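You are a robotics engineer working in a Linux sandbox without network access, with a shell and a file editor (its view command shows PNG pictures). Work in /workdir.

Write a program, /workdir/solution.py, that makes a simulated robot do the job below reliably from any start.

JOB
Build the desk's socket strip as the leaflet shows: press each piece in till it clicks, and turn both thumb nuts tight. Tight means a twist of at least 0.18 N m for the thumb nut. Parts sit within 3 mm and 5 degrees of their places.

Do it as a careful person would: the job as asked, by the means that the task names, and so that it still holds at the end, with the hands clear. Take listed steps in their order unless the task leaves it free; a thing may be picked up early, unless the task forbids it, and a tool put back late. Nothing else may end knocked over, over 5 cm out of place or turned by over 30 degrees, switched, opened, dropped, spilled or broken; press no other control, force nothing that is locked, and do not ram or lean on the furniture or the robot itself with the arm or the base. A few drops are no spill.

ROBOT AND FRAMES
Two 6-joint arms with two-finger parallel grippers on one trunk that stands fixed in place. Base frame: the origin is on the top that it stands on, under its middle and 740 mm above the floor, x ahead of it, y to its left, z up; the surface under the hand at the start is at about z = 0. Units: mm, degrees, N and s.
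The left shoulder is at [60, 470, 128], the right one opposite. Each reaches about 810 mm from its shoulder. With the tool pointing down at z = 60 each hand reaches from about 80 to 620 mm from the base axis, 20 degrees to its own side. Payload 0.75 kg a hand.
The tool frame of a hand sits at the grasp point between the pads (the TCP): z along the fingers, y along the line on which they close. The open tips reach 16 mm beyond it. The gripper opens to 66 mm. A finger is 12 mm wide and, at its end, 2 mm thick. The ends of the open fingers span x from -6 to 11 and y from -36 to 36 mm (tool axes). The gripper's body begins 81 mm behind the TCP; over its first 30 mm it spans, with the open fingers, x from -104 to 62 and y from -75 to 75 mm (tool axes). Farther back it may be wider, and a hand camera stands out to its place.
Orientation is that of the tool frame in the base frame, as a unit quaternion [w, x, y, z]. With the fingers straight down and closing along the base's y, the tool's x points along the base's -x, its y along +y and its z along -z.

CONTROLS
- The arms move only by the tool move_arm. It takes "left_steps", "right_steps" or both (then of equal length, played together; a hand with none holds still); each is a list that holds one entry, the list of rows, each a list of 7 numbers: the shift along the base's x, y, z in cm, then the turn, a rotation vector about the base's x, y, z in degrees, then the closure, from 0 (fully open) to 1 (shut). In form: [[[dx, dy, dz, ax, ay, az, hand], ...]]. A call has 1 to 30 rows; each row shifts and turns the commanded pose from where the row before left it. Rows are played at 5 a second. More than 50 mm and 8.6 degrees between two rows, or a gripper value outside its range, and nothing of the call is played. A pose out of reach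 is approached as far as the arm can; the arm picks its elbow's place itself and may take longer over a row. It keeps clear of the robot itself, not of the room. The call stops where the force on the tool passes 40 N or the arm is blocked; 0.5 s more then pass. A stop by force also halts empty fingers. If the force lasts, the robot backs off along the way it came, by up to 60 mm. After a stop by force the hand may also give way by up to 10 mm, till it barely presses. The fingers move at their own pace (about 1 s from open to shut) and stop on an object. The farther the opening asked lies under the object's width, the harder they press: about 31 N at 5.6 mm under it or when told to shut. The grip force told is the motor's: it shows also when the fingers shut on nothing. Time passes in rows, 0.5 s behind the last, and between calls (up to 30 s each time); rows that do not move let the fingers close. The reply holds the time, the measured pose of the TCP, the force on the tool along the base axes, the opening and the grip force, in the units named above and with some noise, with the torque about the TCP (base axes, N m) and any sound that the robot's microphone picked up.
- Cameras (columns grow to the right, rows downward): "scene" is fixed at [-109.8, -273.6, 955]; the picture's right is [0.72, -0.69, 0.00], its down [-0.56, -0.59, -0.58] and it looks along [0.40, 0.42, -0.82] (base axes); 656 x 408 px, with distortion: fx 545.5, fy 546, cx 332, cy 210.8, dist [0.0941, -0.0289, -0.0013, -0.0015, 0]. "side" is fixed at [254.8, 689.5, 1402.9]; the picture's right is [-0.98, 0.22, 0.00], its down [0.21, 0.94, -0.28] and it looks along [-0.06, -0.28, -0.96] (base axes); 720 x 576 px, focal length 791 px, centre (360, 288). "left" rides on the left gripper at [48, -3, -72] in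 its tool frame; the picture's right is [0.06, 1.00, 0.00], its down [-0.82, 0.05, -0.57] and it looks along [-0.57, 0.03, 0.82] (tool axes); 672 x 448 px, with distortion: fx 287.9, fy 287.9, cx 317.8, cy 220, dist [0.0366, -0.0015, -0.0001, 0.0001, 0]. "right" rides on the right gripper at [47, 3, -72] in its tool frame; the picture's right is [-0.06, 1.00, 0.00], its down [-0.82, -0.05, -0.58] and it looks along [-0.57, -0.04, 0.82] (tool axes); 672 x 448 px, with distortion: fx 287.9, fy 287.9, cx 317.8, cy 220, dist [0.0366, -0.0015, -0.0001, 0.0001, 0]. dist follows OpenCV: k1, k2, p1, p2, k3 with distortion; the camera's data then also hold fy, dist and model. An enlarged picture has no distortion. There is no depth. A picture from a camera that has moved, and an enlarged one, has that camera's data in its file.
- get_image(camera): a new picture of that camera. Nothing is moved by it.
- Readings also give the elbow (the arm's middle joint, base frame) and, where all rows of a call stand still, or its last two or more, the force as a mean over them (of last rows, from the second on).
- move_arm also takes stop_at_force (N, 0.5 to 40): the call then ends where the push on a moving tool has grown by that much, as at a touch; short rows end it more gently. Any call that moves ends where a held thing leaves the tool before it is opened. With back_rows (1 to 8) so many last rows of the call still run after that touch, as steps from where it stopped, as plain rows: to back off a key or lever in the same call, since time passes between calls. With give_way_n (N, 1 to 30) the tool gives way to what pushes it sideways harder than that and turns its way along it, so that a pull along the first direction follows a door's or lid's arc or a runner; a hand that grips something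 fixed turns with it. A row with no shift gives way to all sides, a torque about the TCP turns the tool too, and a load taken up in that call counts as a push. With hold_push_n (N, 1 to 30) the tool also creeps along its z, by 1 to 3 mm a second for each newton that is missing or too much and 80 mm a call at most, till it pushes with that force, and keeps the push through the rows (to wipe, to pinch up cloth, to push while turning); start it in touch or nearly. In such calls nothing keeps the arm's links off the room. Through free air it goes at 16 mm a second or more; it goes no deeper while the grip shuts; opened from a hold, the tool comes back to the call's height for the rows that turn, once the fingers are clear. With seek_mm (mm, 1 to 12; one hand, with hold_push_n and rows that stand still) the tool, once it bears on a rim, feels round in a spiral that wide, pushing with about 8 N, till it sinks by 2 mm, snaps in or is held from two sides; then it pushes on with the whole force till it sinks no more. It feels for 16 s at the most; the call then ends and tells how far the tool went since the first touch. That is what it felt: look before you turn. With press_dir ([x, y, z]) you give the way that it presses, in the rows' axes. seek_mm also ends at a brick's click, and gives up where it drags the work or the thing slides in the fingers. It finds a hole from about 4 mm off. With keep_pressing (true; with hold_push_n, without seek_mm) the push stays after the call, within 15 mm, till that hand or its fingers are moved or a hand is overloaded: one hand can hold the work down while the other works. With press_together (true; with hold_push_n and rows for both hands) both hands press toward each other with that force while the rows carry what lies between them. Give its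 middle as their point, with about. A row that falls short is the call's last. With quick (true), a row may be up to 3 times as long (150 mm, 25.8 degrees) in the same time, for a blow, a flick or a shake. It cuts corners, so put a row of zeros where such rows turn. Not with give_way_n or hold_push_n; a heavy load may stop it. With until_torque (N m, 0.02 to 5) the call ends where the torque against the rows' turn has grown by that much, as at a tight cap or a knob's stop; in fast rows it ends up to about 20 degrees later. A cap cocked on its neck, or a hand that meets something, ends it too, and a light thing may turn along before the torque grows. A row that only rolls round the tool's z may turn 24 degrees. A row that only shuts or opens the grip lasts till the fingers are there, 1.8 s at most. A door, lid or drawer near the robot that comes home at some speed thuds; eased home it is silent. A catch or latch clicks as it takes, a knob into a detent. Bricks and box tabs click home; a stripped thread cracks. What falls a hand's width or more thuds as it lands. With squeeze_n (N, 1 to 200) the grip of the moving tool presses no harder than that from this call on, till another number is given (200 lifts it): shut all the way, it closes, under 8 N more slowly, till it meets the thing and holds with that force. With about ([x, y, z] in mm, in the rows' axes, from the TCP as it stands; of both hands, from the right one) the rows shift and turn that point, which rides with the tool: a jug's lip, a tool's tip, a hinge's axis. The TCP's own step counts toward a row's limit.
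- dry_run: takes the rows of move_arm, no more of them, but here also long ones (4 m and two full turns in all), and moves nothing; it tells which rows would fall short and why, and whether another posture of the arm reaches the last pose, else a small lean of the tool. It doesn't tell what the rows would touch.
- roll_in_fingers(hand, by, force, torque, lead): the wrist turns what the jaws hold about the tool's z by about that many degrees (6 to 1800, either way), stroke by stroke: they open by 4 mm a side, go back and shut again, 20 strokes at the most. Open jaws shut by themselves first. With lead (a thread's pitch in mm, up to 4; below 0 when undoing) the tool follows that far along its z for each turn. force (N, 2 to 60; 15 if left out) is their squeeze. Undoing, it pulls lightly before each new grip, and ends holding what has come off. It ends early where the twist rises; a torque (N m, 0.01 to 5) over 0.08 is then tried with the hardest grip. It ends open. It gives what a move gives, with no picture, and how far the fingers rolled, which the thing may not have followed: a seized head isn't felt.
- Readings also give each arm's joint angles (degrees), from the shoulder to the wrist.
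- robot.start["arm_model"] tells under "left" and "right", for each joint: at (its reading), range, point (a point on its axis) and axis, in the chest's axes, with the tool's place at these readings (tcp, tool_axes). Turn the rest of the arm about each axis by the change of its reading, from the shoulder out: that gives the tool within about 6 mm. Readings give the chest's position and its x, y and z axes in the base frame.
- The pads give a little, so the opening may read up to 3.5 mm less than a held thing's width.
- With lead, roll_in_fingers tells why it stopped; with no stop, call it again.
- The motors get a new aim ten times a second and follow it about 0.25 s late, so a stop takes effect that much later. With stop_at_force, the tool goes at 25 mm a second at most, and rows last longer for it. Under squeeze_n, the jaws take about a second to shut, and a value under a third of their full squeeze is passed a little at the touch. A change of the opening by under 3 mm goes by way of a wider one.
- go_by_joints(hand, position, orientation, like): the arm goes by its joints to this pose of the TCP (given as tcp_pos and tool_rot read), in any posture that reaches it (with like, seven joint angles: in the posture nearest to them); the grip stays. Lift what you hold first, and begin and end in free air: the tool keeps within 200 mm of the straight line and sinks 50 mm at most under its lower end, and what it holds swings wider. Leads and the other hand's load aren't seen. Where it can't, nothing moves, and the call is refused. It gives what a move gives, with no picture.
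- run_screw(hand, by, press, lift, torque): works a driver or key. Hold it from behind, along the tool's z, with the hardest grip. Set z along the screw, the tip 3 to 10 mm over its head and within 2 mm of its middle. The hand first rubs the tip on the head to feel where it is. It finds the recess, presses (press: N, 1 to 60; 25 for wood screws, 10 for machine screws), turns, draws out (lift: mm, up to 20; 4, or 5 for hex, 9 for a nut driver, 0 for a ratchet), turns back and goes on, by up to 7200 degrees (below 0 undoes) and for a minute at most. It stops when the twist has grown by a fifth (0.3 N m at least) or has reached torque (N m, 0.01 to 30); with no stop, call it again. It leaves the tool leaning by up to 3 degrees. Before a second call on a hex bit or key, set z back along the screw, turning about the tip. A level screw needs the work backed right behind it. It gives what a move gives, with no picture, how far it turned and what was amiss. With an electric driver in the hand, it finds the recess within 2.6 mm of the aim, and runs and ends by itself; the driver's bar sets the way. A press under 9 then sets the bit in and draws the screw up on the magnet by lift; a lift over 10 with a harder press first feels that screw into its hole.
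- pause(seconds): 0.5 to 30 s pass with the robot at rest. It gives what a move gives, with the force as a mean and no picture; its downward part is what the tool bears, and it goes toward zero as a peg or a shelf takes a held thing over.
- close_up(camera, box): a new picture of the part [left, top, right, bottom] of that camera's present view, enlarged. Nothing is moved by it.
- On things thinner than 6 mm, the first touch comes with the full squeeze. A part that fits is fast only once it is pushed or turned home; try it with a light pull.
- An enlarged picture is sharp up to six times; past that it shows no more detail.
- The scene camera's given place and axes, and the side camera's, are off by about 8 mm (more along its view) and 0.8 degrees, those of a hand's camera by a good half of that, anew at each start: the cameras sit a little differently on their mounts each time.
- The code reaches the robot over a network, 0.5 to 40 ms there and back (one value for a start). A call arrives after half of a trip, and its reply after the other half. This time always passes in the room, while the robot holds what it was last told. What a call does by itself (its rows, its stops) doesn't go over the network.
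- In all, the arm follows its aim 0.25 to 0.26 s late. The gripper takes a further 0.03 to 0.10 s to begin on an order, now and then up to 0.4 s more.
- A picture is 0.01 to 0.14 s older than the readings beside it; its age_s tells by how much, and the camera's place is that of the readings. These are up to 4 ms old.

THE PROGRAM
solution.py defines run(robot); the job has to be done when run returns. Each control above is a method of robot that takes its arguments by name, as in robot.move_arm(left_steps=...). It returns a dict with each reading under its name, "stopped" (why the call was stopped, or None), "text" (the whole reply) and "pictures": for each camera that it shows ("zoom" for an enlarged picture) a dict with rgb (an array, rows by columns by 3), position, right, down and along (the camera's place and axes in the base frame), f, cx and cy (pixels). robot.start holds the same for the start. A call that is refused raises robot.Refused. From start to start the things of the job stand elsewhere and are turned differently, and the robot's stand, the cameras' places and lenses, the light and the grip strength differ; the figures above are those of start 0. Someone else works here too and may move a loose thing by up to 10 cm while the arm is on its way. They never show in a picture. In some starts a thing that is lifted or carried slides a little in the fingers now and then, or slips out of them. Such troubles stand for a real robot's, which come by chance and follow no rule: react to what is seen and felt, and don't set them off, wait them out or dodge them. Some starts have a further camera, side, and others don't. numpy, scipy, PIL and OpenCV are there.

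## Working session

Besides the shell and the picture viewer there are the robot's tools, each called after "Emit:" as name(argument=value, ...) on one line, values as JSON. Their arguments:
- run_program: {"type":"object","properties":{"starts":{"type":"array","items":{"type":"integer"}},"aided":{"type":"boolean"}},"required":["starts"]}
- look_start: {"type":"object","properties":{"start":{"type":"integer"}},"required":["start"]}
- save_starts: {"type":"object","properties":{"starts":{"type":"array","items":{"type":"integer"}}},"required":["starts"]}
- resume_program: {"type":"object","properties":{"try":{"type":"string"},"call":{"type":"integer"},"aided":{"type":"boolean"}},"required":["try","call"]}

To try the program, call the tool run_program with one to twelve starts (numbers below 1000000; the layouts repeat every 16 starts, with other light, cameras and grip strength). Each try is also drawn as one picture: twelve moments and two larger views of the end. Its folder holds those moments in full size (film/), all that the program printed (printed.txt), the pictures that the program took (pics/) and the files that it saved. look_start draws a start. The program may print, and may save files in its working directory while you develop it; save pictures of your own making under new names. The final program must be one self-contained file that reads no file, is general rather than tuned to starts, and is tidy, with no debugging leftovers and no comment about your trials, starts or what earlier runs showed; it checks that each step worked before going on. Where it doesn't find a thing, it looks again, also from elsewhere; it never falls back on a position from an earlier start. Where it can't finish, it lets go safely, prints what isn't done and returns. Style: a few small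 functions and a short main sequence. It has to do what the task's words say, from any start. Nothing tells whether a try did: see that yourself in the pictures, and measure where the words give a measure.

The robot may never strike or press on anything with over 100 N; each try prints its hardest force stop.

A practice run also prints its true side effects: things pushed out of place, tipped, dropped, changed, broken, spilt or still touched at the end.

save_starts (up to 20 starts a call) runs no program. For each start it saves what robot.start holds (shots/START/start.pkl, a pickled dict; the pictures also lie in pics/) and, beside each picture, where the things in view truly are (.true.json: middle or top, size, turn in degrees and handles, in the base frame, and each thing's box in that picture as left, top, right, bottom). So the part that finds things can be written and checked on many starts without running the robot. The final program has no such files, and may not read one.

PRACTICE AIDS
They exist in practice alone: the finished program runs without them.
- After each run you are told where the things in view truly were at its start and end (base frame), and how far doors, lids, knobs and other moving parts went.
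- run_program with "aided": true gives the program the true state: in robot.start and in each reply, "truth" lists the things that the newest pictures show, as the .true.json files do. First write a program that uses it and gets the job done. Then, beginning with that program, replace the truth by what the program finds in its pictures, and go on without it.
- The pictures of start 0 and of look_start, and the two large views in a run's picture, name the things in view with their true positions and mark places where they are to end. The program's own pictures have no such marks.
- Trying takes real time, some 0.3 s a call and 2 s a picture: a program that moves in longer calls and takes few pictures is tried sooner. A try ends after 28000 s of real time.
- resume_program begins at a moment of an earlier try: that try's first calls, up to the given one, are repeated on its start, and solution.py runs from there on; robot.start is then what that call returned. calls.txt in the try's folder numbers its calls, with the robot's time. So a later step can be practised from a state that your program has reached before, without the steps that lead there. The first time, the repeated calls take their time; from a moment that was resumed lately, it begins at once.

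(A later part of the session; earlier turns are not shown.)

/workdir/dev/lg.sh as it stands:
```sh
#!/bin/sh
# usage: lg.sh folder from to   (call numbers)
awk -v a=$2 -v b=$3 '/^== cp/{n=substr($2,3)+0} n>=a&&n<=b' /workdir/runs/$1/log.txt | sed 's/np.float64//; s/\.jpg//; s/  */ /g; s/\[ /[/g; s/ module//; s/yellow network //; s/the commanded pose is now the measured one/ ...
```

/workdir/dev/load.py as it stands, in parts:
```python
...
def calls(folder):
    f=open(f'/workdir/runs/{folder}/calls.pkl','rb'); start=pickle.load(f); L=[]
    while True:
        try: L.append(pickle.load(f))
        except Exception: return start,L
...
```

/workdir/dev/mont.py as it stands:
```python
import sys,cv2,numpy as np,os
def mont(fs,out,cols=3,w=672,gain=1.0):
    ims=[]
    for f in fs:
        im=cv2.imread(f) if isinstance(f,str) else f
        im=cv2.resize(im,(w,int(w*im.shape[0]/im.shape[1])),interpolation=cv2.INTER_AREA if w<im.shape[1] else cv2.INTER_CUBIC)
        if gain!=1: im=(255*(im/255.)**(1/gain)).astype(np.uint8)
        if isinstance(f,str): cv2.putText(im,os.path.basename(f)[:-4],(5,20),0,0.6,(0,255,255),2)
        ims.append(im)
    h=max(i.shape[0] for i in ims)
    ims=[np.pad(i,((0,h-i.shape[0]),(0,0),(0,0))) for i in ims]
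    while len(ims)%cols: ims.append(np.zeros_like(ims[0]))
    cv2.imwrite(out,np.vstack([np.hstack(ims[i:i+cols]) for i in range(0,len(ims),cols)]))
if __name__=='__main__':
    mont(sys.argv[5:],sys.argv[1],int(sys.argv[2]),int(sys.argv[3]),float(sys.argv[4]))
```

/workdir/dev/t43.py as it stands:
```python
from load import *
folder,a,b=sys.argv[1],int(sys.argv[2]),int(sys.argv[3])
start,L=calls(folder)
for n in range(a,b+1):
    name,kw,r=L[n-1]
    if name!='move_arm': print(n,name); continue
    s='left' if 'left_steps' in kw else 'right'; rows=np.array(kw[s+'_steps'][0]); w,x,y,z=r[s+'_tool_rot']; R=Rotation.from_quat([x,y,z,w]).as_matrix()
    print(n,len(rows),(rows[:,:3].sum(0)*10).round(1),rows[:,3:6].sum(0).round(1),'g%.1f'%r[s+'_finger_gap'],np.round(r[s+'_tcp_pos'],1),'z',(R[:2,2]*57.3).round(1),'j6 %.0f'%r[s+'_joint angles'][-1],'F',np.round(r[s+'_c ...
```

```bash
cd /workdir; grep -n "cp721" runs/025_start10/log.txt; wc -l runs/025_start10/log.txt; awk '/cp721/{f=1} f' runs/025_start10/log.txt | cut -c1-170 | head -90
```

```text
389:== cp721 cpu=2112 face frame
436 runs/025_start10/log.txt
== cp721 cpu=2112 face frame
     f722_162.jpg face frame s0.23 c0.27 sh0.64 m-5.7 [-1.7  2.7  4.7 -0.2  1.1 -2.4]
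     f722_163.jpg face frame s0.79 c0.38 sh0.64 m3.5 [  2.3   0.9   9.4  26.3  36.5 -18.3]
 line_up #722 t=2044.0 left
     f724_164.jpg face frame s0.87 c0.88 sh0.65 m9.3 [ 0.9 -0.4 -0.4 -0.1  0.3 -0.1]
     f724_165.jpg trough s0.78 c0.81 sh0.62 m10.3 [ 0.9  0.3  1.5 -0.1 -0.1 -0.5]
     f726_166.jpg face frame s0.85 c0.78 sh0.65 m8.3 [-0.   0.3  0.1 -0.2  0.2  0. ]
     f726_167.jpg trough s0.75 c0.77 sh0.68 m9.8 [ 0.1  0.2  0.3  0.   0.  -0.1]
     f730_168.jpg face frame s0.89 c0.90 sh0.65 m9.6 [ 0.4 -0.1  0.3 -0.  -0.1 -0. ]
     f730_169.jpg trough s0.77 c0.76 sh0.68 m10.0 [ 0.5 -0.3 -0.1 -0.  -0.1 -0. ]
   -> (array([ 0.3, -0.2, 26.7,  0. , -0. , -0.1]), 'lean', 11)
 press_in #740 t=2060.0 left
  #746 {'hold_push_n': 5} t: 2067.2 | mean force: [-0.94, 1.83, 4.28] | finger_gap: 57.8
     f748_170.jpg face frame s0.33 c0.59 sh0.59 m-1.6 [-0.7  1.  -1.3  6.5  3.7  1.5]
     f748_171.jpg face frame s0.35 c0.64 sh0.64 m-0.9 [ 1.4 -1.5 -8.7 38.9 25.2  2.6]
!! #748 Trouble('the face frame does not sit in the fingers as it should')
 recover #748 t=2069.8 left
== cp751 cpu=2114 face frame
     f752_172.jpg face frame s0.84 c0.61 sh0.66 m6.3 [-0.5  0.4  0.5  7.4  4.6  2. ]
 line_up #752 t=2073.8 left
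     f754_173.jpg face frame s0.82 c0.54 sh0.67 m6.2 [ 0.2 -0.1 -0.9  7.5  5.3  1.5]
     f754_174.jpg trough s0.41 c0.71 sh0.66 m-2.5 [12.2 -7.   3.7 -0.4 -0.5  1.3]
!! #754 Trouble('the trough is not where it was')
 recover #754 t=2075.8 left
== cp756 cpu=2115 face frame
 search #756 t=2078.7 trough [180.4  70.6  14.7] yaw 119 tilt 0 MISSING
  find trough [180.4  70.6  14.7] yaw 119 tilt 0 MISSING
  #763  t: 2097.4 | finger_gap: 57.7 | stopped in row 7: the arm was blocked
!! #763 Trouble('the left arm was stopped: stopped in row 7 (left hand): the arm was blocked; the commanded pose is now the measured one')
 recover #763 t=2097.4 right
== cp764 cpu=2119 face frame
 search #764 t=2098.3 trough [180.4  70.6  14.7] yaw 119 tilt 0 MISSING
  #765  t: 2100.7 | finger_gap: 57.7 | stopped in row 9: the arm was blocked
!! #765 Trouble('the left arm was stopped: stopped in row 9 (left hand): the arm was blocked; the commanded pose is now the measured one')
 recover #765 t=2100.7 left
== cp767 cpu=2119 face frame
 search #767 t=2103.1 trough [180.4  70.6  14.7] yaw 119 tilt 0 MISSING
  #768  t: 2105.3 | finger_gap: 57.9 | stopped in row 8: the arm was blocked
!! #768 Trouble('the left arm was stopped: stopped in row 8 (left hand): the arm was blocked; the commanded pose is now the measured one')
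 recover #768 t=2105.3 left
== cp770 cpu=2119 face frame
 search #770 t=2107.8 trough [180.4  70.6  14.7] yaw 119 tilt 0 MISSING
  #775  t: 2119.1 | finger_gap: 65.2 | stopped in row 6: the arm was blocked
!! #775 Trouble('the left arm was stopped: stopped in row 6 (left hand): the arm was blocked; the commanded pose is now the measured one')
 recover #775 t=2119.1 left
 put_back #776 t=2120.0 left
  #779 {'hold_push_n': 2} t: 2128.7 | mean force: [-1.41, 0.93, 4.74] | finger_gap: 57.5
END 783 2138.1
```

```bash
cd /workdir; R=runs/025_start10; python3 dev/mont.py v/a.png 3 640 1.0 $R/f730_168.jpg $R/f730_169.jpg $R/f748_170.jpg $R/f752_172.jpg $R/f754_173.jpg $R/f754_174.jpg; cd dev; python3 t43.py 025_start10 728 760 | cut -c1-200
```

```text
728 1 [ 0.2 -0.8 -2.8] [-0.3  0.3 -0.2] g58.3 [178.2  72.7  67.7] z [ 7.4 -7.3] j6 18 F [ 0 -1  0] T [ 0.09 -0.02  0.05] 
729 1 [ 0.8  0.3 -0.3] [ 0.1 -0.   0.1] g58.3 [178.7  72.9  67.2] z [ 7.4 -7.2] j6 18 F [ 0 -1  0] T [0.09 0.04 0.03] 
730 close_up
731 1 [ 0.2 -0.  -3.3] [ 0.  -0.   0.1] g58.3 [179.3  72.   65.2] z [ 7.3 -7.3] j6 18 F [0 0 0] T [ 0.08 -0.01  0.03] 
732 1 [-0.4  0.9 -1.3] [ 0.1 -0.1  0.1] g58.3 [180.2  72.7  63.6] z [ 7.6 -7.2] j6 18 F [ 0  0 -1] T [0.01 0.07 0.  ] 
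733 1 [-1.3  0.2  0. ] [-0.   0.1  0.2] g58.3 [178.4  74.4  61.7] z [ 7.5 -6.8] j6 19 F [ 1 -1  0] T [0.07 0.04 0.  ] 
734 1 [ 0.5 -1.5  0. ] [-0.3  0.   0.1] g58.3 [178.3  74.2  61.2] z [ 7.4 -6.9] j6 19 F [-1  1 -1] T [ 0.11  0.02 -0.01] 
735 1 [ 0.6 -1.3  0. ] [-0.2 -0.   0.1] g58.3 [178.4  73.5  61.1] z [ 7.5 -7.1] j6 19 F [0 2 0] T [0.07 0.02 0.01] 
736 1 [ 0.6 -0.6  0. ] [-0.1  0.  -0.2] g58.3 [178.5  73.   61. ] z [ 7.5 -7.2] j6 19 F [0 2 1] T [ 0.08  0.02 -0.01] 
737 1 [ 0.5 -0.1  0. ] [ 0.1  0.  -0.2] g58.3 [178.5  73.   60.9] z [ 7.5 -7.2] j6 19 F [-1  4  1] T [ 0.    0.   -0.06] 
738 1 [ 0.5 -0.1  0. ] [ 0.1  0.  -0.2] g58.3 [178.6  73.   60.7] z [ 7.5 -7.3] j6 18 F [-1  2 -1] T [-0.11 -0.01  0.  ] 
739 1 [ 0.4 -0.1  0. ] [0.1 0.1 0.2] g58.2 [178.6  73.1  60.6] z [ 7.1 -7.3] j6 18 F [-2  4  1] T [-0.02 -0.05  0.01] 
740 1 [ 0.3 -0.2  0. ] [ 0.1 -0.3  0.3] g58.2 [179.   73.2  60.7] z [ 7.4 -7.2] j6 18 F [-3  5  0] T [-0.08  0.03 -0.11] 
741 1 [-0.  -0.3 -3.7] [ 0.  -0.   0.1] g58.2 [179.   73.2  60.7] z [ 7.6 -7.2] j6 18 F [-2  8  3] T [ 0.09  0.08 -0.12] 
742 1 [-0.  -0.3 -3.7] [-0.   0.1  0.2] g58.1 [179.   73.   60.6] z [ 7.5 -7.2] j6 18 F [-4 10 12] T [ 0.23  0.11 -0.29] 
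743 1 [-0.  -0.1 -3.6] [-0.1  0.2  0.5] g58.4 [179.7  72.   59.3] z [ 7.8 -7.5] j6 18 F [-5 11 14] T [ 0.28  0.08 -0.36] 
744 1 [-0.7  0.9 -0.6] [0.2 0.4 0.8] g58.0 [179.8  71.7  59. ] z [ 7.8 -7.5] j6 18 F [-2 10 13] T [ 0.02 -0.01 -0.53] 
745 1 [-0.8  1.2  0. ] [0.2 0.5 0.8] g57.8 [178.9  72.1  54.4] z [ 7.4 -7.1] j6 18 F [0 2 4] T [ 0.05  0.1  -0.86] 
746 15 [0. 0. 0.] [0. 0. 0.] g57.8 [178.1  71.6  49.7] z [ 7.2 -6.7] j6 19 F [-1  2  3] T [ 0.06 -0.07 -0.6 ] 
747 10 [0. 0. 0.] [0. 0. 0.] g57.8 [178.1  71.7  49.7] z [ 7.2 -6.7] j6 19 F [0 1 2] T [ 0.05 -0.01 -0.57] 
748 close_up
749 2 [0. 0. 0.] [0. 0. 0.] g57.8 [178.1  71.7  49.7] z [ 7.1 -6.6] j6 19 F [0 1 4] T [ 0.07  0.   -0.59] 
750 5 [-0.7 -1.9 58.1] [-1.7 -0.1 -0. ] g57.5 [174.8  79.7  74.7] z [ 5.8 -3.7] j6 20 F [ -1  -1 -17] T [-0.14  0.02 -0.07] 
751 3 [ 4.2 -7.8 20. ] [-2.8 -1.9 -2.3] g57.9 [178.8  70.9  91.5] z [ 6.6 -6.3] j6 18 F [ -1   0 -17] T [ 0.    0.08 -0.01] 
752 close_up
753 5 [ -0.3   3.4 -10.3] [-7.7 -5.3 -2.2] g57.8 [181.9  69.7  87.1] z [ 11.7 -14.7] j6 21 F [  2  -5 -14] T [0.13 0.09 0.02] 
754 close_up
755 2 [0. 0. 0.] [0. 0. 0.] g57.4 [181.8  70.   87.3] z [ 11.5 -14.7] j6 20 F [  1  -5 -13] T [ 0.13  0.08 -0.01] 
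756 5 [-1.   0.  46.4] [-0.1  0.3 -0. ] g57.4 [180.7  69.7 126.1] z [ 11.4 -14.2] j6 19 F [  0   0 -17] T [-0.11  0.05 -0.01] 
757 14 [58.8 30.7 63.7] [ 14.5  22.3 -52.9] g57.5 [242.1  95.8 214.9] z [-17.9  -1.4] j6 -57 F [ -4   5 -16] T [-0.16 -0.2   0.03] 
758 close_up
759 17 [-126.7  -12.4   -5.4] [  8.  -34.8  61. ] g57.5 [111.9  77.5 193.4] z [14.2  7.8] j6 37 F [  1  -6 -12] T [0.   0.09 0.03] 
760 close_up
```

View /workdir/v/a.png

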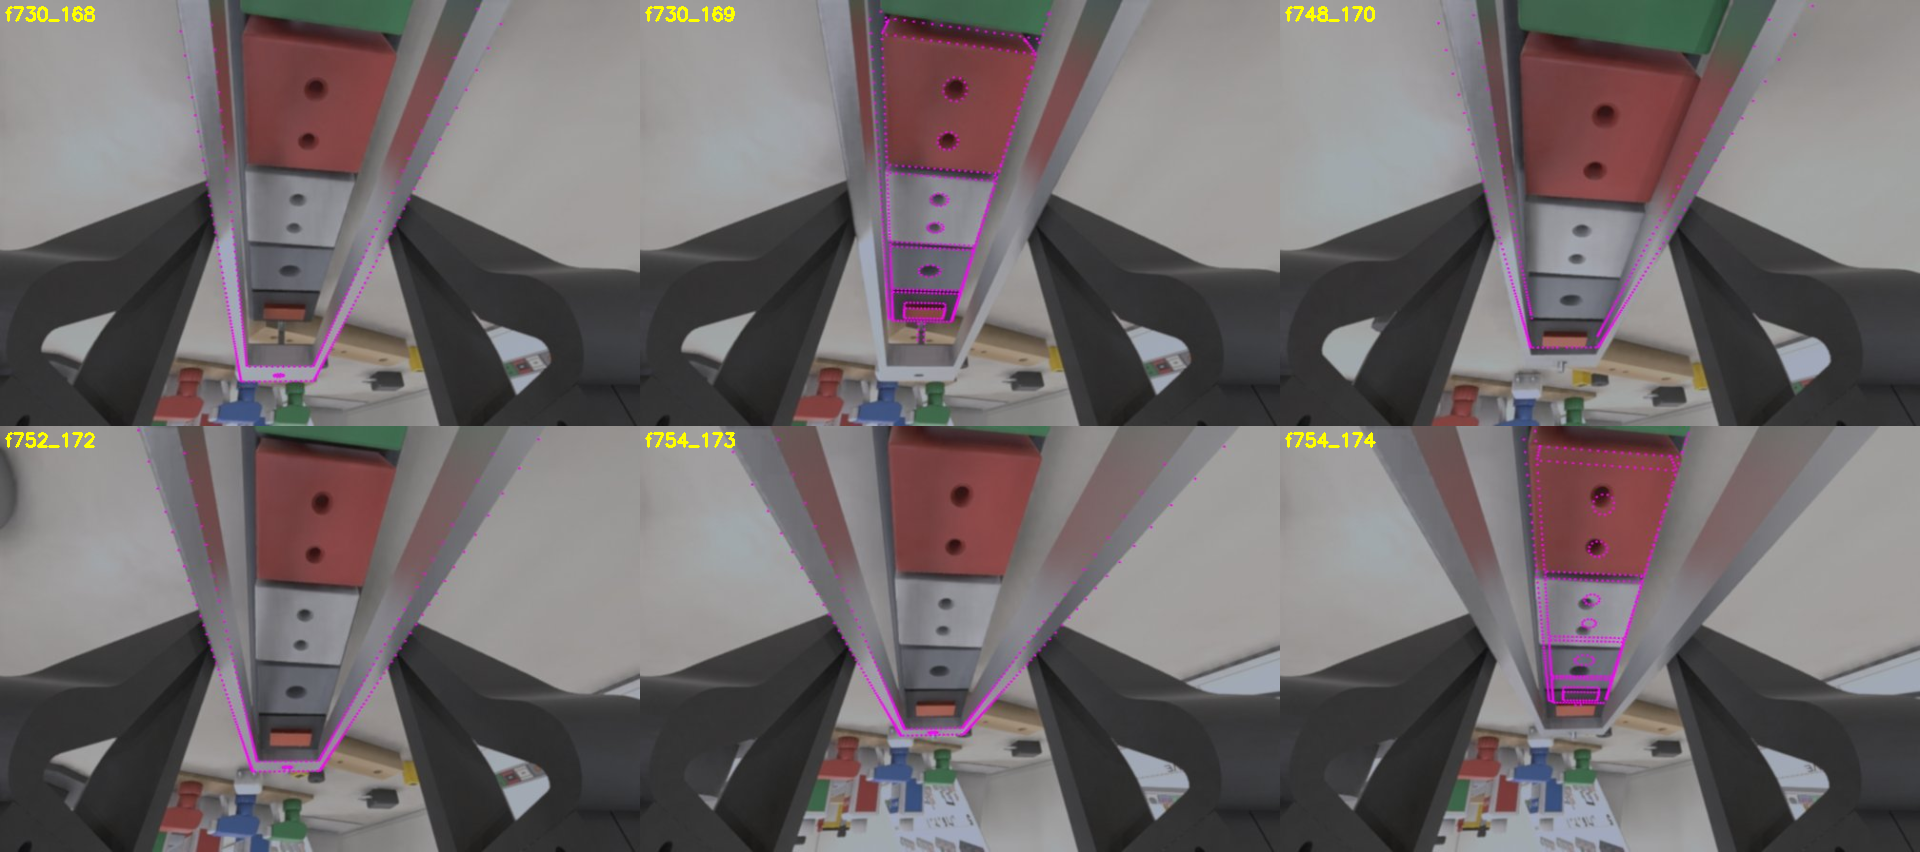

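```bash
cd /workdir; grep -n "stopped" runs/025_start12/log.txt | cut -c1-200 | head; echo; for f in runs/02[2345]_start*/log.txt; do awk '/^== cp/{p=($0 ~ /face frame/)} p&&/^   -> \(array/{printf "%s ", $0} END{print ""}' $f | sed 's/array//g; s/  */ /g' | cut -c1-230; done
```

```text
58:  #74 {'hold_push_n': 15, 'seek_mm': 3} t: 158.2 | mean force: [-0.57, 0.43, 8.63] | finger_gap: 44.2 | went: [-0.1, -0.1, -4.5] | heard: snap | stopped in row 15: sank
104:  #134 {'hold_push_n': 15, 'seek_mm': 3} t: 318.8 | mean force: [-2.51, -0.15, 9.94] | finger_gap: 43.7 | went: [0.1, -0.2, -4.7] | heard: snap | stopped in row 15: sank
131:  #165 {'hold_push_n': 15, 'seek_mm': 3} t: 358.1 | mean force: [-2.53, 1.84, 9.08] | finger_gap: 44.5 | went: [0.0, -0.1, -5.6] | heard: snap | stopped in row 13: sank
158:  #193 {'hold_push_n': 15, 'seek_mm': 3} t: 406.5 | mean force: [2.57, -1.27, 9.48] | finger_gap: 44.7 | went: [0.0, 0.1, -5.1] | stopped in row 15: sank
166:  #205 {'hold_push_n': 24} t: 425.8 | mean force: [-4.25, 5.68, 16.89] | finger_gap: 34.3 | heard: snap | stopped in row 5: the force on the tool passed its limit at 42 N
214:  #260 {'hold_push_n': 15, 'seek_mm': 3} t: 584.9 | mean force: [-1.49, 2.63, 8.99] | finger_gap: 43.6 | went: [-0.1, 0.1, -5.5] | heard: snap | stopped in row 15: sank
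240:  #299 {'hold_push_n': 15, 'seek_mm': 3} t: 631.8 | mean force: [-1.36, 0.27, 9.09] | finger_gap: 44.5 | went: [0.1, -0.3, -5.8] | heard: snap | stopped in row 15: sank
369:  #466 {'until_torque': 0.2} t: 888.4 | wrist_torque: [-0.22, 0.02, -0.21] | finger_gap: 24.4 | stopped in row 9: the torque grew by the amount asked
514:  #665 {'until_torque': 0.2} t: 1310.8 | wrist_torque: [0.07, -0.09, -0.19] | finger_gap: 24.5 | stopped in row 9: the torque grew by the amount asked
527:  #683  t: 1339.5 | finger_gap: 29.2 | stopped in row 1: the force on the tool passed its limit at 42 N



 -> (([-0.5, -0.2, 30.8, -0. , 0.1, -0. ]), 'lean', 1) -> (([ 0.7, -0.4, 0. , 1.5, 0.2, 0.1]), 'clicks', 6) 
 -> (([ 0.3, 0.1, 28.5, -0. , 0.1, -0.1]), 'lean', 0) -> (([-0.6, -0. , -0.8, 0.9, -0.4, -0.1]), 'clicks', 6) 
 -> (([-0.3, 0.1, 25.8, -0.1, 0.2, -0.4]), 'lean', 1) -> (([-1.6, 0. , -0.6, -0.2, -0.5, 0.1]), 'clicks', 6) 
 -> (([ 0.3, -0.3, 27.4, 0.1, -0.2, -0.1]), 'lean', 0) -> (([ 0.5, 0.5, 7.7, -0.3, 0.4, 0.1]), 'clicks', 6) 
 -> (([-0.4, -0.2, 27.8, 0.1, -0. , -0. ]), 'lean', 0) -> (([ 0.5, 0.7, 2.1, -0.2, 0.1, 0. ]), 'clicks', 6) 
 -> (([ 0.1, -0.2, 29.6, 0.4, 0.2, 0. ]), 'lean', 1) -> (([ 1. , 0.5, 14. , 0.4, -0.6, 0.2]), 'clicks', 6) 

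 -> (([-0.6, 0.1, 29.8, 0.2, 0. , 0. ]), 'lean', 0) -> (([-2.7, 0.4, -0.6, 0.2, -0.5, -0.1]), 'clicks', 6) 
 -> (([ 0.3, -0.2, 26.7, 0. , -0. , -0.1]), 'lean', 11) 
 -> (([-0.6, -0.2, 27. , -0.1, 0.1, 0.1]), 'lean', 1) -> (([-0.3, 0.6, 9.3, 0. , 1.5, 0.1]), 'clicks', 6) 
 -> (([-0.3, -0.1, 28.8, 0.1, 0.4, -0.1]), 'lean', 2) -> (([-0.4, 0.3, 0.2, -0.4, 0.2, -0.1]), 'clicks', 6) 
 -> (([-0.1, -0.1, 30. , -0. , 0.2, 0.1]), 'lean', 0) -> (([ 0.8, -0.2, -0.7, 1. , -0.1, 0. ]), 'clicks', 6) 
 -> (([ 0.5, -0.2, 27.8, 0.1, 0.1, -0.1]), 'lean', 1) -> (([ 1.6, -0.5, 0.2, 0.3, -0.2, -0. ]), 'clicks', 6) 
 -> (([ 0.2, 0.1, 30.3, -0. , -0. , -0.1]), 'lean', 0) -> (([-0.9, 0.1, -0. , -0.3, -0.1, -0. ]), 'clicks', 6) 
 -> (([ 0.3, -0.4, 29.6, -0.2, 0.2, -0. ]), 'lean', 1) -> (([-0.9, -0.2, -1.3, -0.2, -0.4, 0.1]), 'clicks', 6) 
 -> (([-0.3, -0. , 28.1, -0.1, 0.1, 0. ]), 'lean', 0) -> (([-1.4, 0.3, -0.8, 0. , -0.3, -0.1]), 'clicks', 6) 
```

```bash
cd /workdir/dev; python3 t43.py 025_start12 672 686 | cut -c1-200; cat t43.py; ls ../runs/024_start*/log.txt ../runs/023*/log.txt
```

```text
672 24 [  28.7 -542.5  -50.7] [  -4.4  -21.9 -114. ] g29.4 [312.8 -99.8  75.4] z [  8.2 -17.9] j6 -2 F [-2  5  0] T [0.13 0.01 0.02] 
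673 close_up
674 5 [ -5.3   1.2 -40. ] [ 0.  -0.7  3.5] g29.4 [ 307.9 -101.7   41.1] z [ 10.3 -18. ] j6 4 F [ 0 -1  2] T [ 0.08  0.03 -0.01] 
675 close_up
676 1 [ 1.2  0.7 -4. ] [0.2 0.2 0.6] g29.4 [ 309.1 -100.5   38.1] z [ 10.6 -17.6] j6 4 F [ 2 -1  1] T [0.03 0.08 0.01] 
677 1 [-0.  -0.5 -4. ] [-0.1  0.4  0. ] g29.2 [ 308.6 -100.2   36.5] z [ 10.4 -17.5] j6 4 F [-4 10  5] T [-0.06  0.04 -0.05] 
678 1 [ 0.5 -0.8 -4. ] [-0.2  0.2  0.1] g29.2 [ 308.8 -100.1   36.3] z [  9.9 -17.7] j6 4 F [-4 11  9] T [ 0.12  0.19 -0.12] 
679 1 [ 0.3 -0.9 -4. ] [-0.  -0.4  0.1] g29.2 [ 308.7 -100.2   36.3] z [ 10.3 -17.5] j6 4 F [-7 18 19] T [ 0.27  0.46 -0.33] 
680 1 [ 0.4 -0.8 -1.7] [-0.2  0.   0.2] g29.0 [ 308.7 -100.3   36.3] z [ 10.2 -17.6] j6 4 F [-10  24  20] T [ 0.2   0.48 -0.42] 
681 1 [ 0.4 -0.7  0. ] [-0.1  0.   0.4] g29.0 [ 308.7 -100.3   36.3] z [ 10.2 -17.6] j6 4 F [-12  31  19] T [ 0.14  0.33 -0.52] 
682 1 [ 0.4 -0.7  0. ] [-0.1  0.   0.4] g28.9 [ 308.7 -100.3   36.3] z [ 10.2 -17.6] j6 4 F [-10  26  24] T [ 0.39  0.57 -0.6 ] 
683 1 [ 0.4 -0.7  0. ] [-0.1  0.   0.4] g29.2 [ 308.6 -100.3   36.4] z [ 10.2 -17.6] j6 4 F [-1  2  5] T [-0.08  0.15 -0.06] 
684 2 [0. 0. 0.] [0. 0. 0.] g29.2 [ 308.6 -100.3   36.5] z [ 10.2 -17.6] j6 4 F [-1  1  1] T [0.02 0.08 0.02] 
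685 5 [-0.4 -0.  58.6] [-1.2 -0.3  0.1] g29.2 [ 306.9 -100.4   73.4] z [  9.8 -17. ] j6 4 F [-1  0 -1] T [-0.09 -0.06  0.02] 
686 3 [4.7 0.7 0.8] [-0.6 -0.7  0.7] g29.2 [ 310.3 -100.3   78. ] z [ 10.5 -17.5] j6 4 F [ 1 -2 -1] T [0.03 0.02 0.  ] 
from load import *
folder,a,b=sys.argv[1],int(sys.argv[2]),int(sys.argv[3])
start,L=calls(folder)
for n in range(a,b+1):
    name,kw,r=L[n-1]
    if name!='move_arm': print(n,name); continue
    s='left' if 'left_steps' in kw else 'right'; rows=np.array(kw[s+'_steps'][0]); w,x,y,z=r[s+'_tool_rot']; R=Rotation.from_quat([x,y,z,w]).as_matrix()
    print(n,len(rows),(rows[:,:3].sum(0)*10).round(1),rows[:,3:6].sum(0).round(1),'g%.1f'%r[s+'_finger_gap'],np.round(r[s+'_tcp_pos'],1),'z',(R[:2,2]*57.3).round(1),'j6 %.0f'%r[s+'_joint angles'][-1],'F',np.round(r[s+'_contact_force']).astype(int),'T',np.round(r[s+'_wrist_torque'],2),r.get('heard','') or '')
../runs/023_start18/log.txt
../runs/024_start16/log.txt
../runs/024_start18/log.txt
../runs/024_start23/log.txt
../runs/024_start24/log.txt
../runs/024_start33/log.txt
../runs/024_start36/log.txt
../runs/024_start45/log.txt
../runs/024_start47/log.txt
```

```bash
cd /workdir/dev; cat > t58.py <<'E'
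# force growth within runs of single-row calls
from load import *
import glob,os
for f in sorted(glob.glob('../runs/02[45]_start*')):
    folder=os.path.basename(f); start,L=calls(folder); run=[]; out=[]; prev=None; N=0
    for n,(name,kw,r) in enumerate(L+[('x',{},{})],1):
        s='left' if 'left_steps' in kw else 'right'
        if name=='move_arm' and len(kw[s+'_steps'][0])==1: run.append((n,np.array(r[s+'_contact_force'])))
        else:
            if run:
                N+=1; m=max(np.linalg.norm(F) for _,F in run)
                if m>12: out.append(f"{run[0][0]}:{len(run)}:{m:.0f}{'P' if 'hold_push_n' in kw else 'Z' if name=='close_up' else 'G'}")
            run=[]
    print(folder,N,' '.join(out))
E
python3 t58.py
```

```text
024_start16 69 87:9:12P 413:12:17G 966:12:22P
024_start18 64 473:4:13G
024_start23 68 351:6:15G 377:9:14P 507:7:18G 525:19:24P
024_start24 64 255:4:17G 278:13:17P 420:11:23P 807:12:31G
024_start33 68 110:8:15P 264:13:15P 794:12:19G
024_start36 68 421:6:19P 758:12:22G 912:5:12P
024_start45 27 419:5:12G
024_start47 72 235:24:28P 274:6:13P 337:5:17G 423:6:17G 531:8:13G 553:4:17P 951:8:13P
025_start10 30 648:12:27G 713:7:22G 731:15:19P
025_start12 77 322:15:13P 366:12:17P 562:12:29P 676:8:38G 690:12:26G
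025_start13 76 248:13:27P
025_start3 85 725:2:12G 802:10:22P 967:12:31G
025_start5 74 449:17:25P 832:12:16G
025_start6 79 991:12:25Z 1004:24:32P
025_start7 66 301:12:19G
025_start9 78 427:10:13P 503:16:19P 680:22:21P
```

```bash
cd /workdir/dev; python3 t43.py 024_start24 805 821 | cut -c1-150; ./lg.sh 024_start24 795 810 150 | head -14;  python3 t43.py 024_start36 757 771 | cut -c1-150; ./lg.sh 024_start36 740 760 150 | head -14; python3 t43.py 024_start23 506 515 | cut -c1-150; grep -B3 -A3 "#50[0-9]" ../runs/024_start23/log.txt | cut -c1-150 | head -12
```

```text
805 5 [  1.4   0.5 -41.4] [-0.2 -0.  -0.5] g50.6 [ 107.5 -214.9   23.8] z [ 11.7 -35.8] j6 -11 F [0 0 1] T [-0.03  0.02 -0.01] 
806 close_up
807 1 [ 1.7 -2.7 -4. ] [-0.5 -0.3  0.1] g50.6 [ 110.  -218.4   19.3] z [ 12. -36.] j6 -11 F [0 2 2] T [-0.08  0.02  0.01] 
808 1 [-0.8  0.9 -1.8] [-0.1 -0.2 -0.1] g50.6 [ 110.2 -218.8   18. ] z [ 12.1 -36.2] j6 -11 F [-1  2  8] T [-0.12  0.14 -0.08] 
809 1 [-0.9  1.3 -0.5] [ 0.  -0.  -0.2] g50.5 [ 110.2 -218.8   18. ] z [ 12.2 -36.4] j6 -11 F [ 0 -3  9] T [-0.07  0.2   0.  ] 
810 1 [-0.9  1.3 -0.4] [ 0.2  0.1 -0.1] g50.6 [ 110.2 -218.7   18. ] z [ 12.3 -36.5] j6 -11 F [ 0 -4  9] T [-0.07  0.2   0.07] 
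811 1 [-0.9  1.2 -0.4] [ 0.5  0.3 -0.1] g50.6 [ 110.1 -218.7   17.9] z [ 12.2 -36.6] j6 -11 F [ 2 -9 11] T [-0.16  0.19  0.15] 
812 1 [-0.8  1.2 -0.3] [ 0.6  0.2 -0.1] g50.5 [ 110.1 -218.6   17.9] z [ 12.2 -36.6] j6 -11 F [ 2 -6 12] T [-0.36  0.19  0.15] 
813 1 [-0.9  1.1 -0.3] [ 0.6 -0.1 -0.3] g50.5 [ 110.1 -218.6   17.9] z [ 12.2 -36.6] j6 -11 F [  4 -11  14] T [-0.38  0.24  0.29] 
814 1 [-0.9  1.1 -0.3] [ 0.6 -0.1 -0.3] g50.5 [ 110.  -218.6   17.8] z [ 12.2 -36.6] j6 -11 F [ 5 -9 22] T [-0.64  0.4   0.31] 
815 1 [-0.8  1.1 -0.2] [ 0.7 -0.1 -0.4] g50.5 [ 110.1 -218.7   17.8] z [ 12.  -36.5] j6 -11 F [  5 -10  20] T [-0.65  0.29  0.47] 
816 1 [-0.9  1.2 -0.2] [ 0.5 -0.2 -0.2] g50.5 [ 110.  -218.7   17.8] z [ 12.  -36.4] j6 -11 F [  6 -12  23] T [-0.74  0.4   0.42] 
817 1 [-0.8  1.2 -0.2] [ 0.3 -0.3 -0.3] g50.5 [ 110.  -218.7   17.8] z [ 12.  -36.4] j6 -11 F [  7 -18  22] T [-0.61  0.42  0.47] 
818 1 [-0.8  1.2 -0.2] [ 0.3 -0.3 -0.3] g50.5 [ 110.  -218.7   17.9] z [ 12.  -36.3] j6 -11 F [  8 -19  24] T [-0.68  0.45  0.57] 
819 2 [0. 0. 0.] [0. 0. 0.] g36.1 [ 104.  -218.3   18. ] z [ 11.5 -36.3] j6 -10 F [  2 -14  28] T [-0.89  0.38  0.2 ] 
820 5 [-1.4  2.6 53. ] [ 1.6  0.5 -0.1] g36.1 [ 100.2 -208.4   56.5] z [ 10.9 -33.9] j6 -9 F [ 1  0 -3] T [ 0.07 -0.03  0.  ] 
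821 close_up
== cp797 cpu=251 white charger
 height_in_seat #797 t=1407.2 white charger [296.8 125.6 50.4] yaw 90 tilt 1
 f798_231 trough s0.73 c0.86 sh0.42 m11.1 [0.1 -0.3 0.3 -0.2 -0.3 0. ]
 f798_232 white charger s0.68 c1.00 sh0.77 m4.1 [0.5 -0.4 1.6 -0.2 0.1 0.2]
 -> ('sits', 'white charger', (1.6), array([0.4, 0.5, 1.6, -0.1, -0.2, 0.2]))
== cp798 cpu=253 black charger
 fetch #798 t=1407.2 black charger [120.6 -254.7 9.5] yaw 20 tilt 90
 f802_233 black charger s0.76 c1.00 sh1.00 m4.7 [2.2 12.3 -1. -0.3 -0.2 0.9]
 f802_234 black charger s0.60 c1.00 sh1.00 m2.2 [-4. 10.5 -5.3 0.5 0.4 -0.3]
 -> []
== cp802 cpu=253 black charger
 fetch #802 t=1422.7 black charger [122.4 -245.2 9.4] yaw 20 tilt 90
 f804_235 black charger s0.89 c1.00 sh1.00 m7.4 [0.2 -0.2 -0.6 -0.2 -0.1 -0.1]
 f804_236 black charger s0.38 c1.00 sh1.00 m1.2 [-5.3 -0.1 -0.2 -0.6 0.1 -7.1]
757 close_up
758 1 [-1.3 -1.6 -4. ] [-0.   0.2  0.7] g29.8 [414.7 525.2  10.6] z [ -2.1 -35.9] j6 43 F [1 1 4] T [-0.05  0.   -0.04] 
759 1 [-0.3 -0.2 -1.8] [0.2 0.4 0.4] g29.5 [414.9 525.   10.5] z [ -1.9 -36. ] j6 43 F [0 1 9] T [-0.11 -0.03 -0.09] 
760 1 [-0.5  0.  -1.7] [ 0.4  0.2 -0.1] g29.2 [415.1 524.9  10.3] z [ -1.8 -36.1] j6 43 F [-2  3 14] T [-0.16 -0.11 -0.04] 
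761 1 [-0.7  0.1 -1.5] [ 0.5  0.2 -0.3] g29.3 [415.  524.9  10.3] z [ -1.8 -36.1] j6 44 F [-2  3 17] T [-0.22 -0.17 -0.06] 
762 1 [-0.6  0.1 -1.5] [ 0.5  0.2 -0.3] g29.2 [415.2 524.9  10.3] z [ -1.8 -35.8] j6 44 F [-2  2 18] T [-0.24 -0.26  0.01] 
763 1 [-0.8  0.1 -1.5] [ 0.1  0.3 -0.2] g29.3 [415.1 524.9  10.3] z [ -1.9 -35.7] j6 44 F [-4  1 20] T [-0.16 -0.34  0.13] 
764 1 [-0.7  0.1 -1.5] [-0.   0.2 -0.1] g29.4 [415.1 525.   10.3] z [ -1.9 -35.7] j6 44 F [-3  1 21] T [-0.19 -0.28  0.04] 
765 1 [-0.7  0.   0. ] [-0.   0.3  0. ] g29.9 [414.9 524.9  10.3] z [ -2.  -35.5] j6 44 F [-1  3 22] T [-0.24 -0.33  0.07] 
766 1 [-0.5  0.2  0. ] [-0.3  0.2 -0. ] g30.1 [414.8 525.   10.4] z [ -2.  -35.5] j6 44 F [-1  1 20] T [-0.13 -0.41  0.11] 
767 1 [-0.3  0.1  0. ] [-0.3  0.2 -0. ] g30.6 [414.5 525.   10.5] z [ -2.1 -35.6] j6 44 F [ 0  1 16] T [-0.06 -0.33  0.1 ] 
768 1 [-0.1  0.1  0. ] [-0.1  0.  -0. ] g30.7 [414.5 525.   10.5] z [ -2.1 -35.6] j6 44 F [ 1  1 16] T [-0.02 -0.36  0.11] 
769 1 [-0.1  0.1  0. ] [-0.1  0.  -0. ] g30.7 [414.5 525.   10.5] z [ -2.1 -35.6] j6 44 F [ 0  0 17] T [-0.1  -0.32  0.04] 
770 2 [0. 0. 0.] [0. 0. 0.] g14.1 [417.5 525.2  10.2] z [ -1.6 -35.8] j6 44 F [ 5  0 15] T [-0.06 -0.25  0.16] 
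771 5 [ 2.2  2.2 55.6] [ 1.1 -1.3  0. ] g14.1 [406.5 526.1  41.8] z [ -4.5 -35.5] j6 48 F [ 1  0 -2] T [ 0.03 -0.07  0.08] 
== cp745 cpu=267 orange fuse carrier
 f746_210 orange fuse carrier s0.73 c0.77 sh0.84 m3.1 [-0.1 0.5 -0.6 0.2 -0.3 0.9]
 set_down #746 t=1383.6 left
 f749_211 orange fuse carrier s0.75 c0.85 sh0.87 m3.8 [-1.1 0.6 -0.4 0.6 -0. -0.8]
== cp752 cpu=279 orange fuse carrier
 fetch #752 t=1409.5 orange fuse carrier [420. 510. 7.6] yaw 180 tilt 90
 f755_212 orange fuse carrier s0.72 c1.00 sh1.00 m4.8 [-0.1 0.9 -0.2 -0.5 -0. -0.5]
 f755_213 orange fuse carrier s0.52 c0.00 sh1.00 m-1.8 [2.5 0.2 0.5 -0.6 -0. 1.6]
 f757_214 orange fuse carrier s0.74 c1.00 sh1.00 m5.0 [0.1 -0.8 0.7 0.2 0. 1.2]
 f757_215 orange fuse carrier s0.33 c0.32 sh1.00 m-2.2 [0.6 -1.5 -0. 0.3 -0. -5.3]
 -> [('left', 'width', (16.0), 'gap', 14.1, 'lean', 40)]
506 close_up
507 1 [-0.6  0.8 -4. ] [0.4 0.2 1.7] g40.4 [199.5 143.2  25.4] z [-2.8 -1.6] j6 3 F [0 0 0] T [0.07 0.03 0.02] 
508 1 [-0.1 -0.1 -4. ] [-0.   0.3  0.1] g40.4 [199.  143.5  22.1] z [-2.8 -1.7] j6 3 F [0 0 2] T [ 0.06  0.05 -0.02] 
509 1 [ 0.5 -0.4 -2.7] [ 0.1  0.2 -0. ] g40.5 [197.9 144.3  18.1] z [-3.2 -1.2] j6 2 F [-1  2  4] T [-0.01 -0.09  0.01] 
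510 1 [ 1.6 -1.2  0. ] [-0.4 -0.2  0. ] g40.2 [198.  144.4  18.1] z [-3.2 -1.2] j6 2 F [-3  2  7] T [ 0.14 -0.14  0.05] 
511 1 [ 1.5 -1.3  0. ] [-0.4 -0.2  0. ] g40.2 [198.2 144.3  18.2] z [-3.6 -1.4] j6 2 F [-5  5 16] T [ 0.34 -0.21  0.16] 
512 1 [ 1.4 -1.3  0. ] [-0.2 -0.6 -0.2] g39.8 [198.4 144.3  18.2] z [-3.4 -1.4] j6 2 F [-7  8 13] T [ 0.31 -0.07  0.2 ] 
513 1 [ 1.2 -1.3  0. ] [-0.3 -0.4 -0.5] g40.6 [199.8 143.7  18.2] z [-2.8 -1.4] j6 2 F [-6 10 14] T [ 0.06  0.41 -0.2 ] 
514 2 [0. 0. 0.] [0. 0. 0.] g24.5 [201.2 140.9  18.5] z [-2.6 -2.3] j6 2 F [-3  4  9] T [ 0.24  0.14 -0.01] 
515 5 [ 0.  -3.  55.7] [-1.6 -0.4 -0.4] g24.5 [202.6 139.4  59. ] z [-2.6 -2. ] j6 2 F [ 1  0 -2] T [-0.13 -0.03  0.02] 
   -> ('height', np.float64(0.3), 'gap', 24.9)
  #492 {'until_torque': 0.2} t: 739.0 | wrist_torque: [0.02, -0.01, -0.1] | finger_gap: 23.7 | stopped in row 9: the torque grew by the amount asked
   -> (np.float64(0.34), array([318., 233.]))
 height_in_seat #501 t=748.6 thumb nut [323.7  66.   47.9] yaw -58 tilt 0
     f502_138.jpg trough s0.82 c0.82 sh0.55 m12.9 [-2.1  1.1  1.2 -0.   0.4  0.1]
     f502_139.jpg thumb nut s0.85 c1.00 sh0.90 m5.1 [ 0.9 -0.4 -0.6  0.4  0.1 -0. ]
   -> ('sits', 'thumb nut', np.float64(-0.6), array([ 0.4,  0.9, -0.6, -0. ,  0.4,  0. ]))
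== cp502 cpu=132 thumb nut
 fetch #502 t=748.6 thumb nut [202.3 146.9   8. ] yaw 23 tilt 0
     f504_140.jpg thumb nut s0.84 c1.00 sh1.00 m5.2 [0.2 0.3 0.4 0.1 0.1 0.5]
     f506_141.jpg thumb nut s0.54 c1.00 sh1.00 m2.5 [-0.3  0.1 -0.4  0.1  0.3  2.3]
   -> [('left', 'width', np.float64(26.0), 'gap', 24.5, 'lean', 1)]
```

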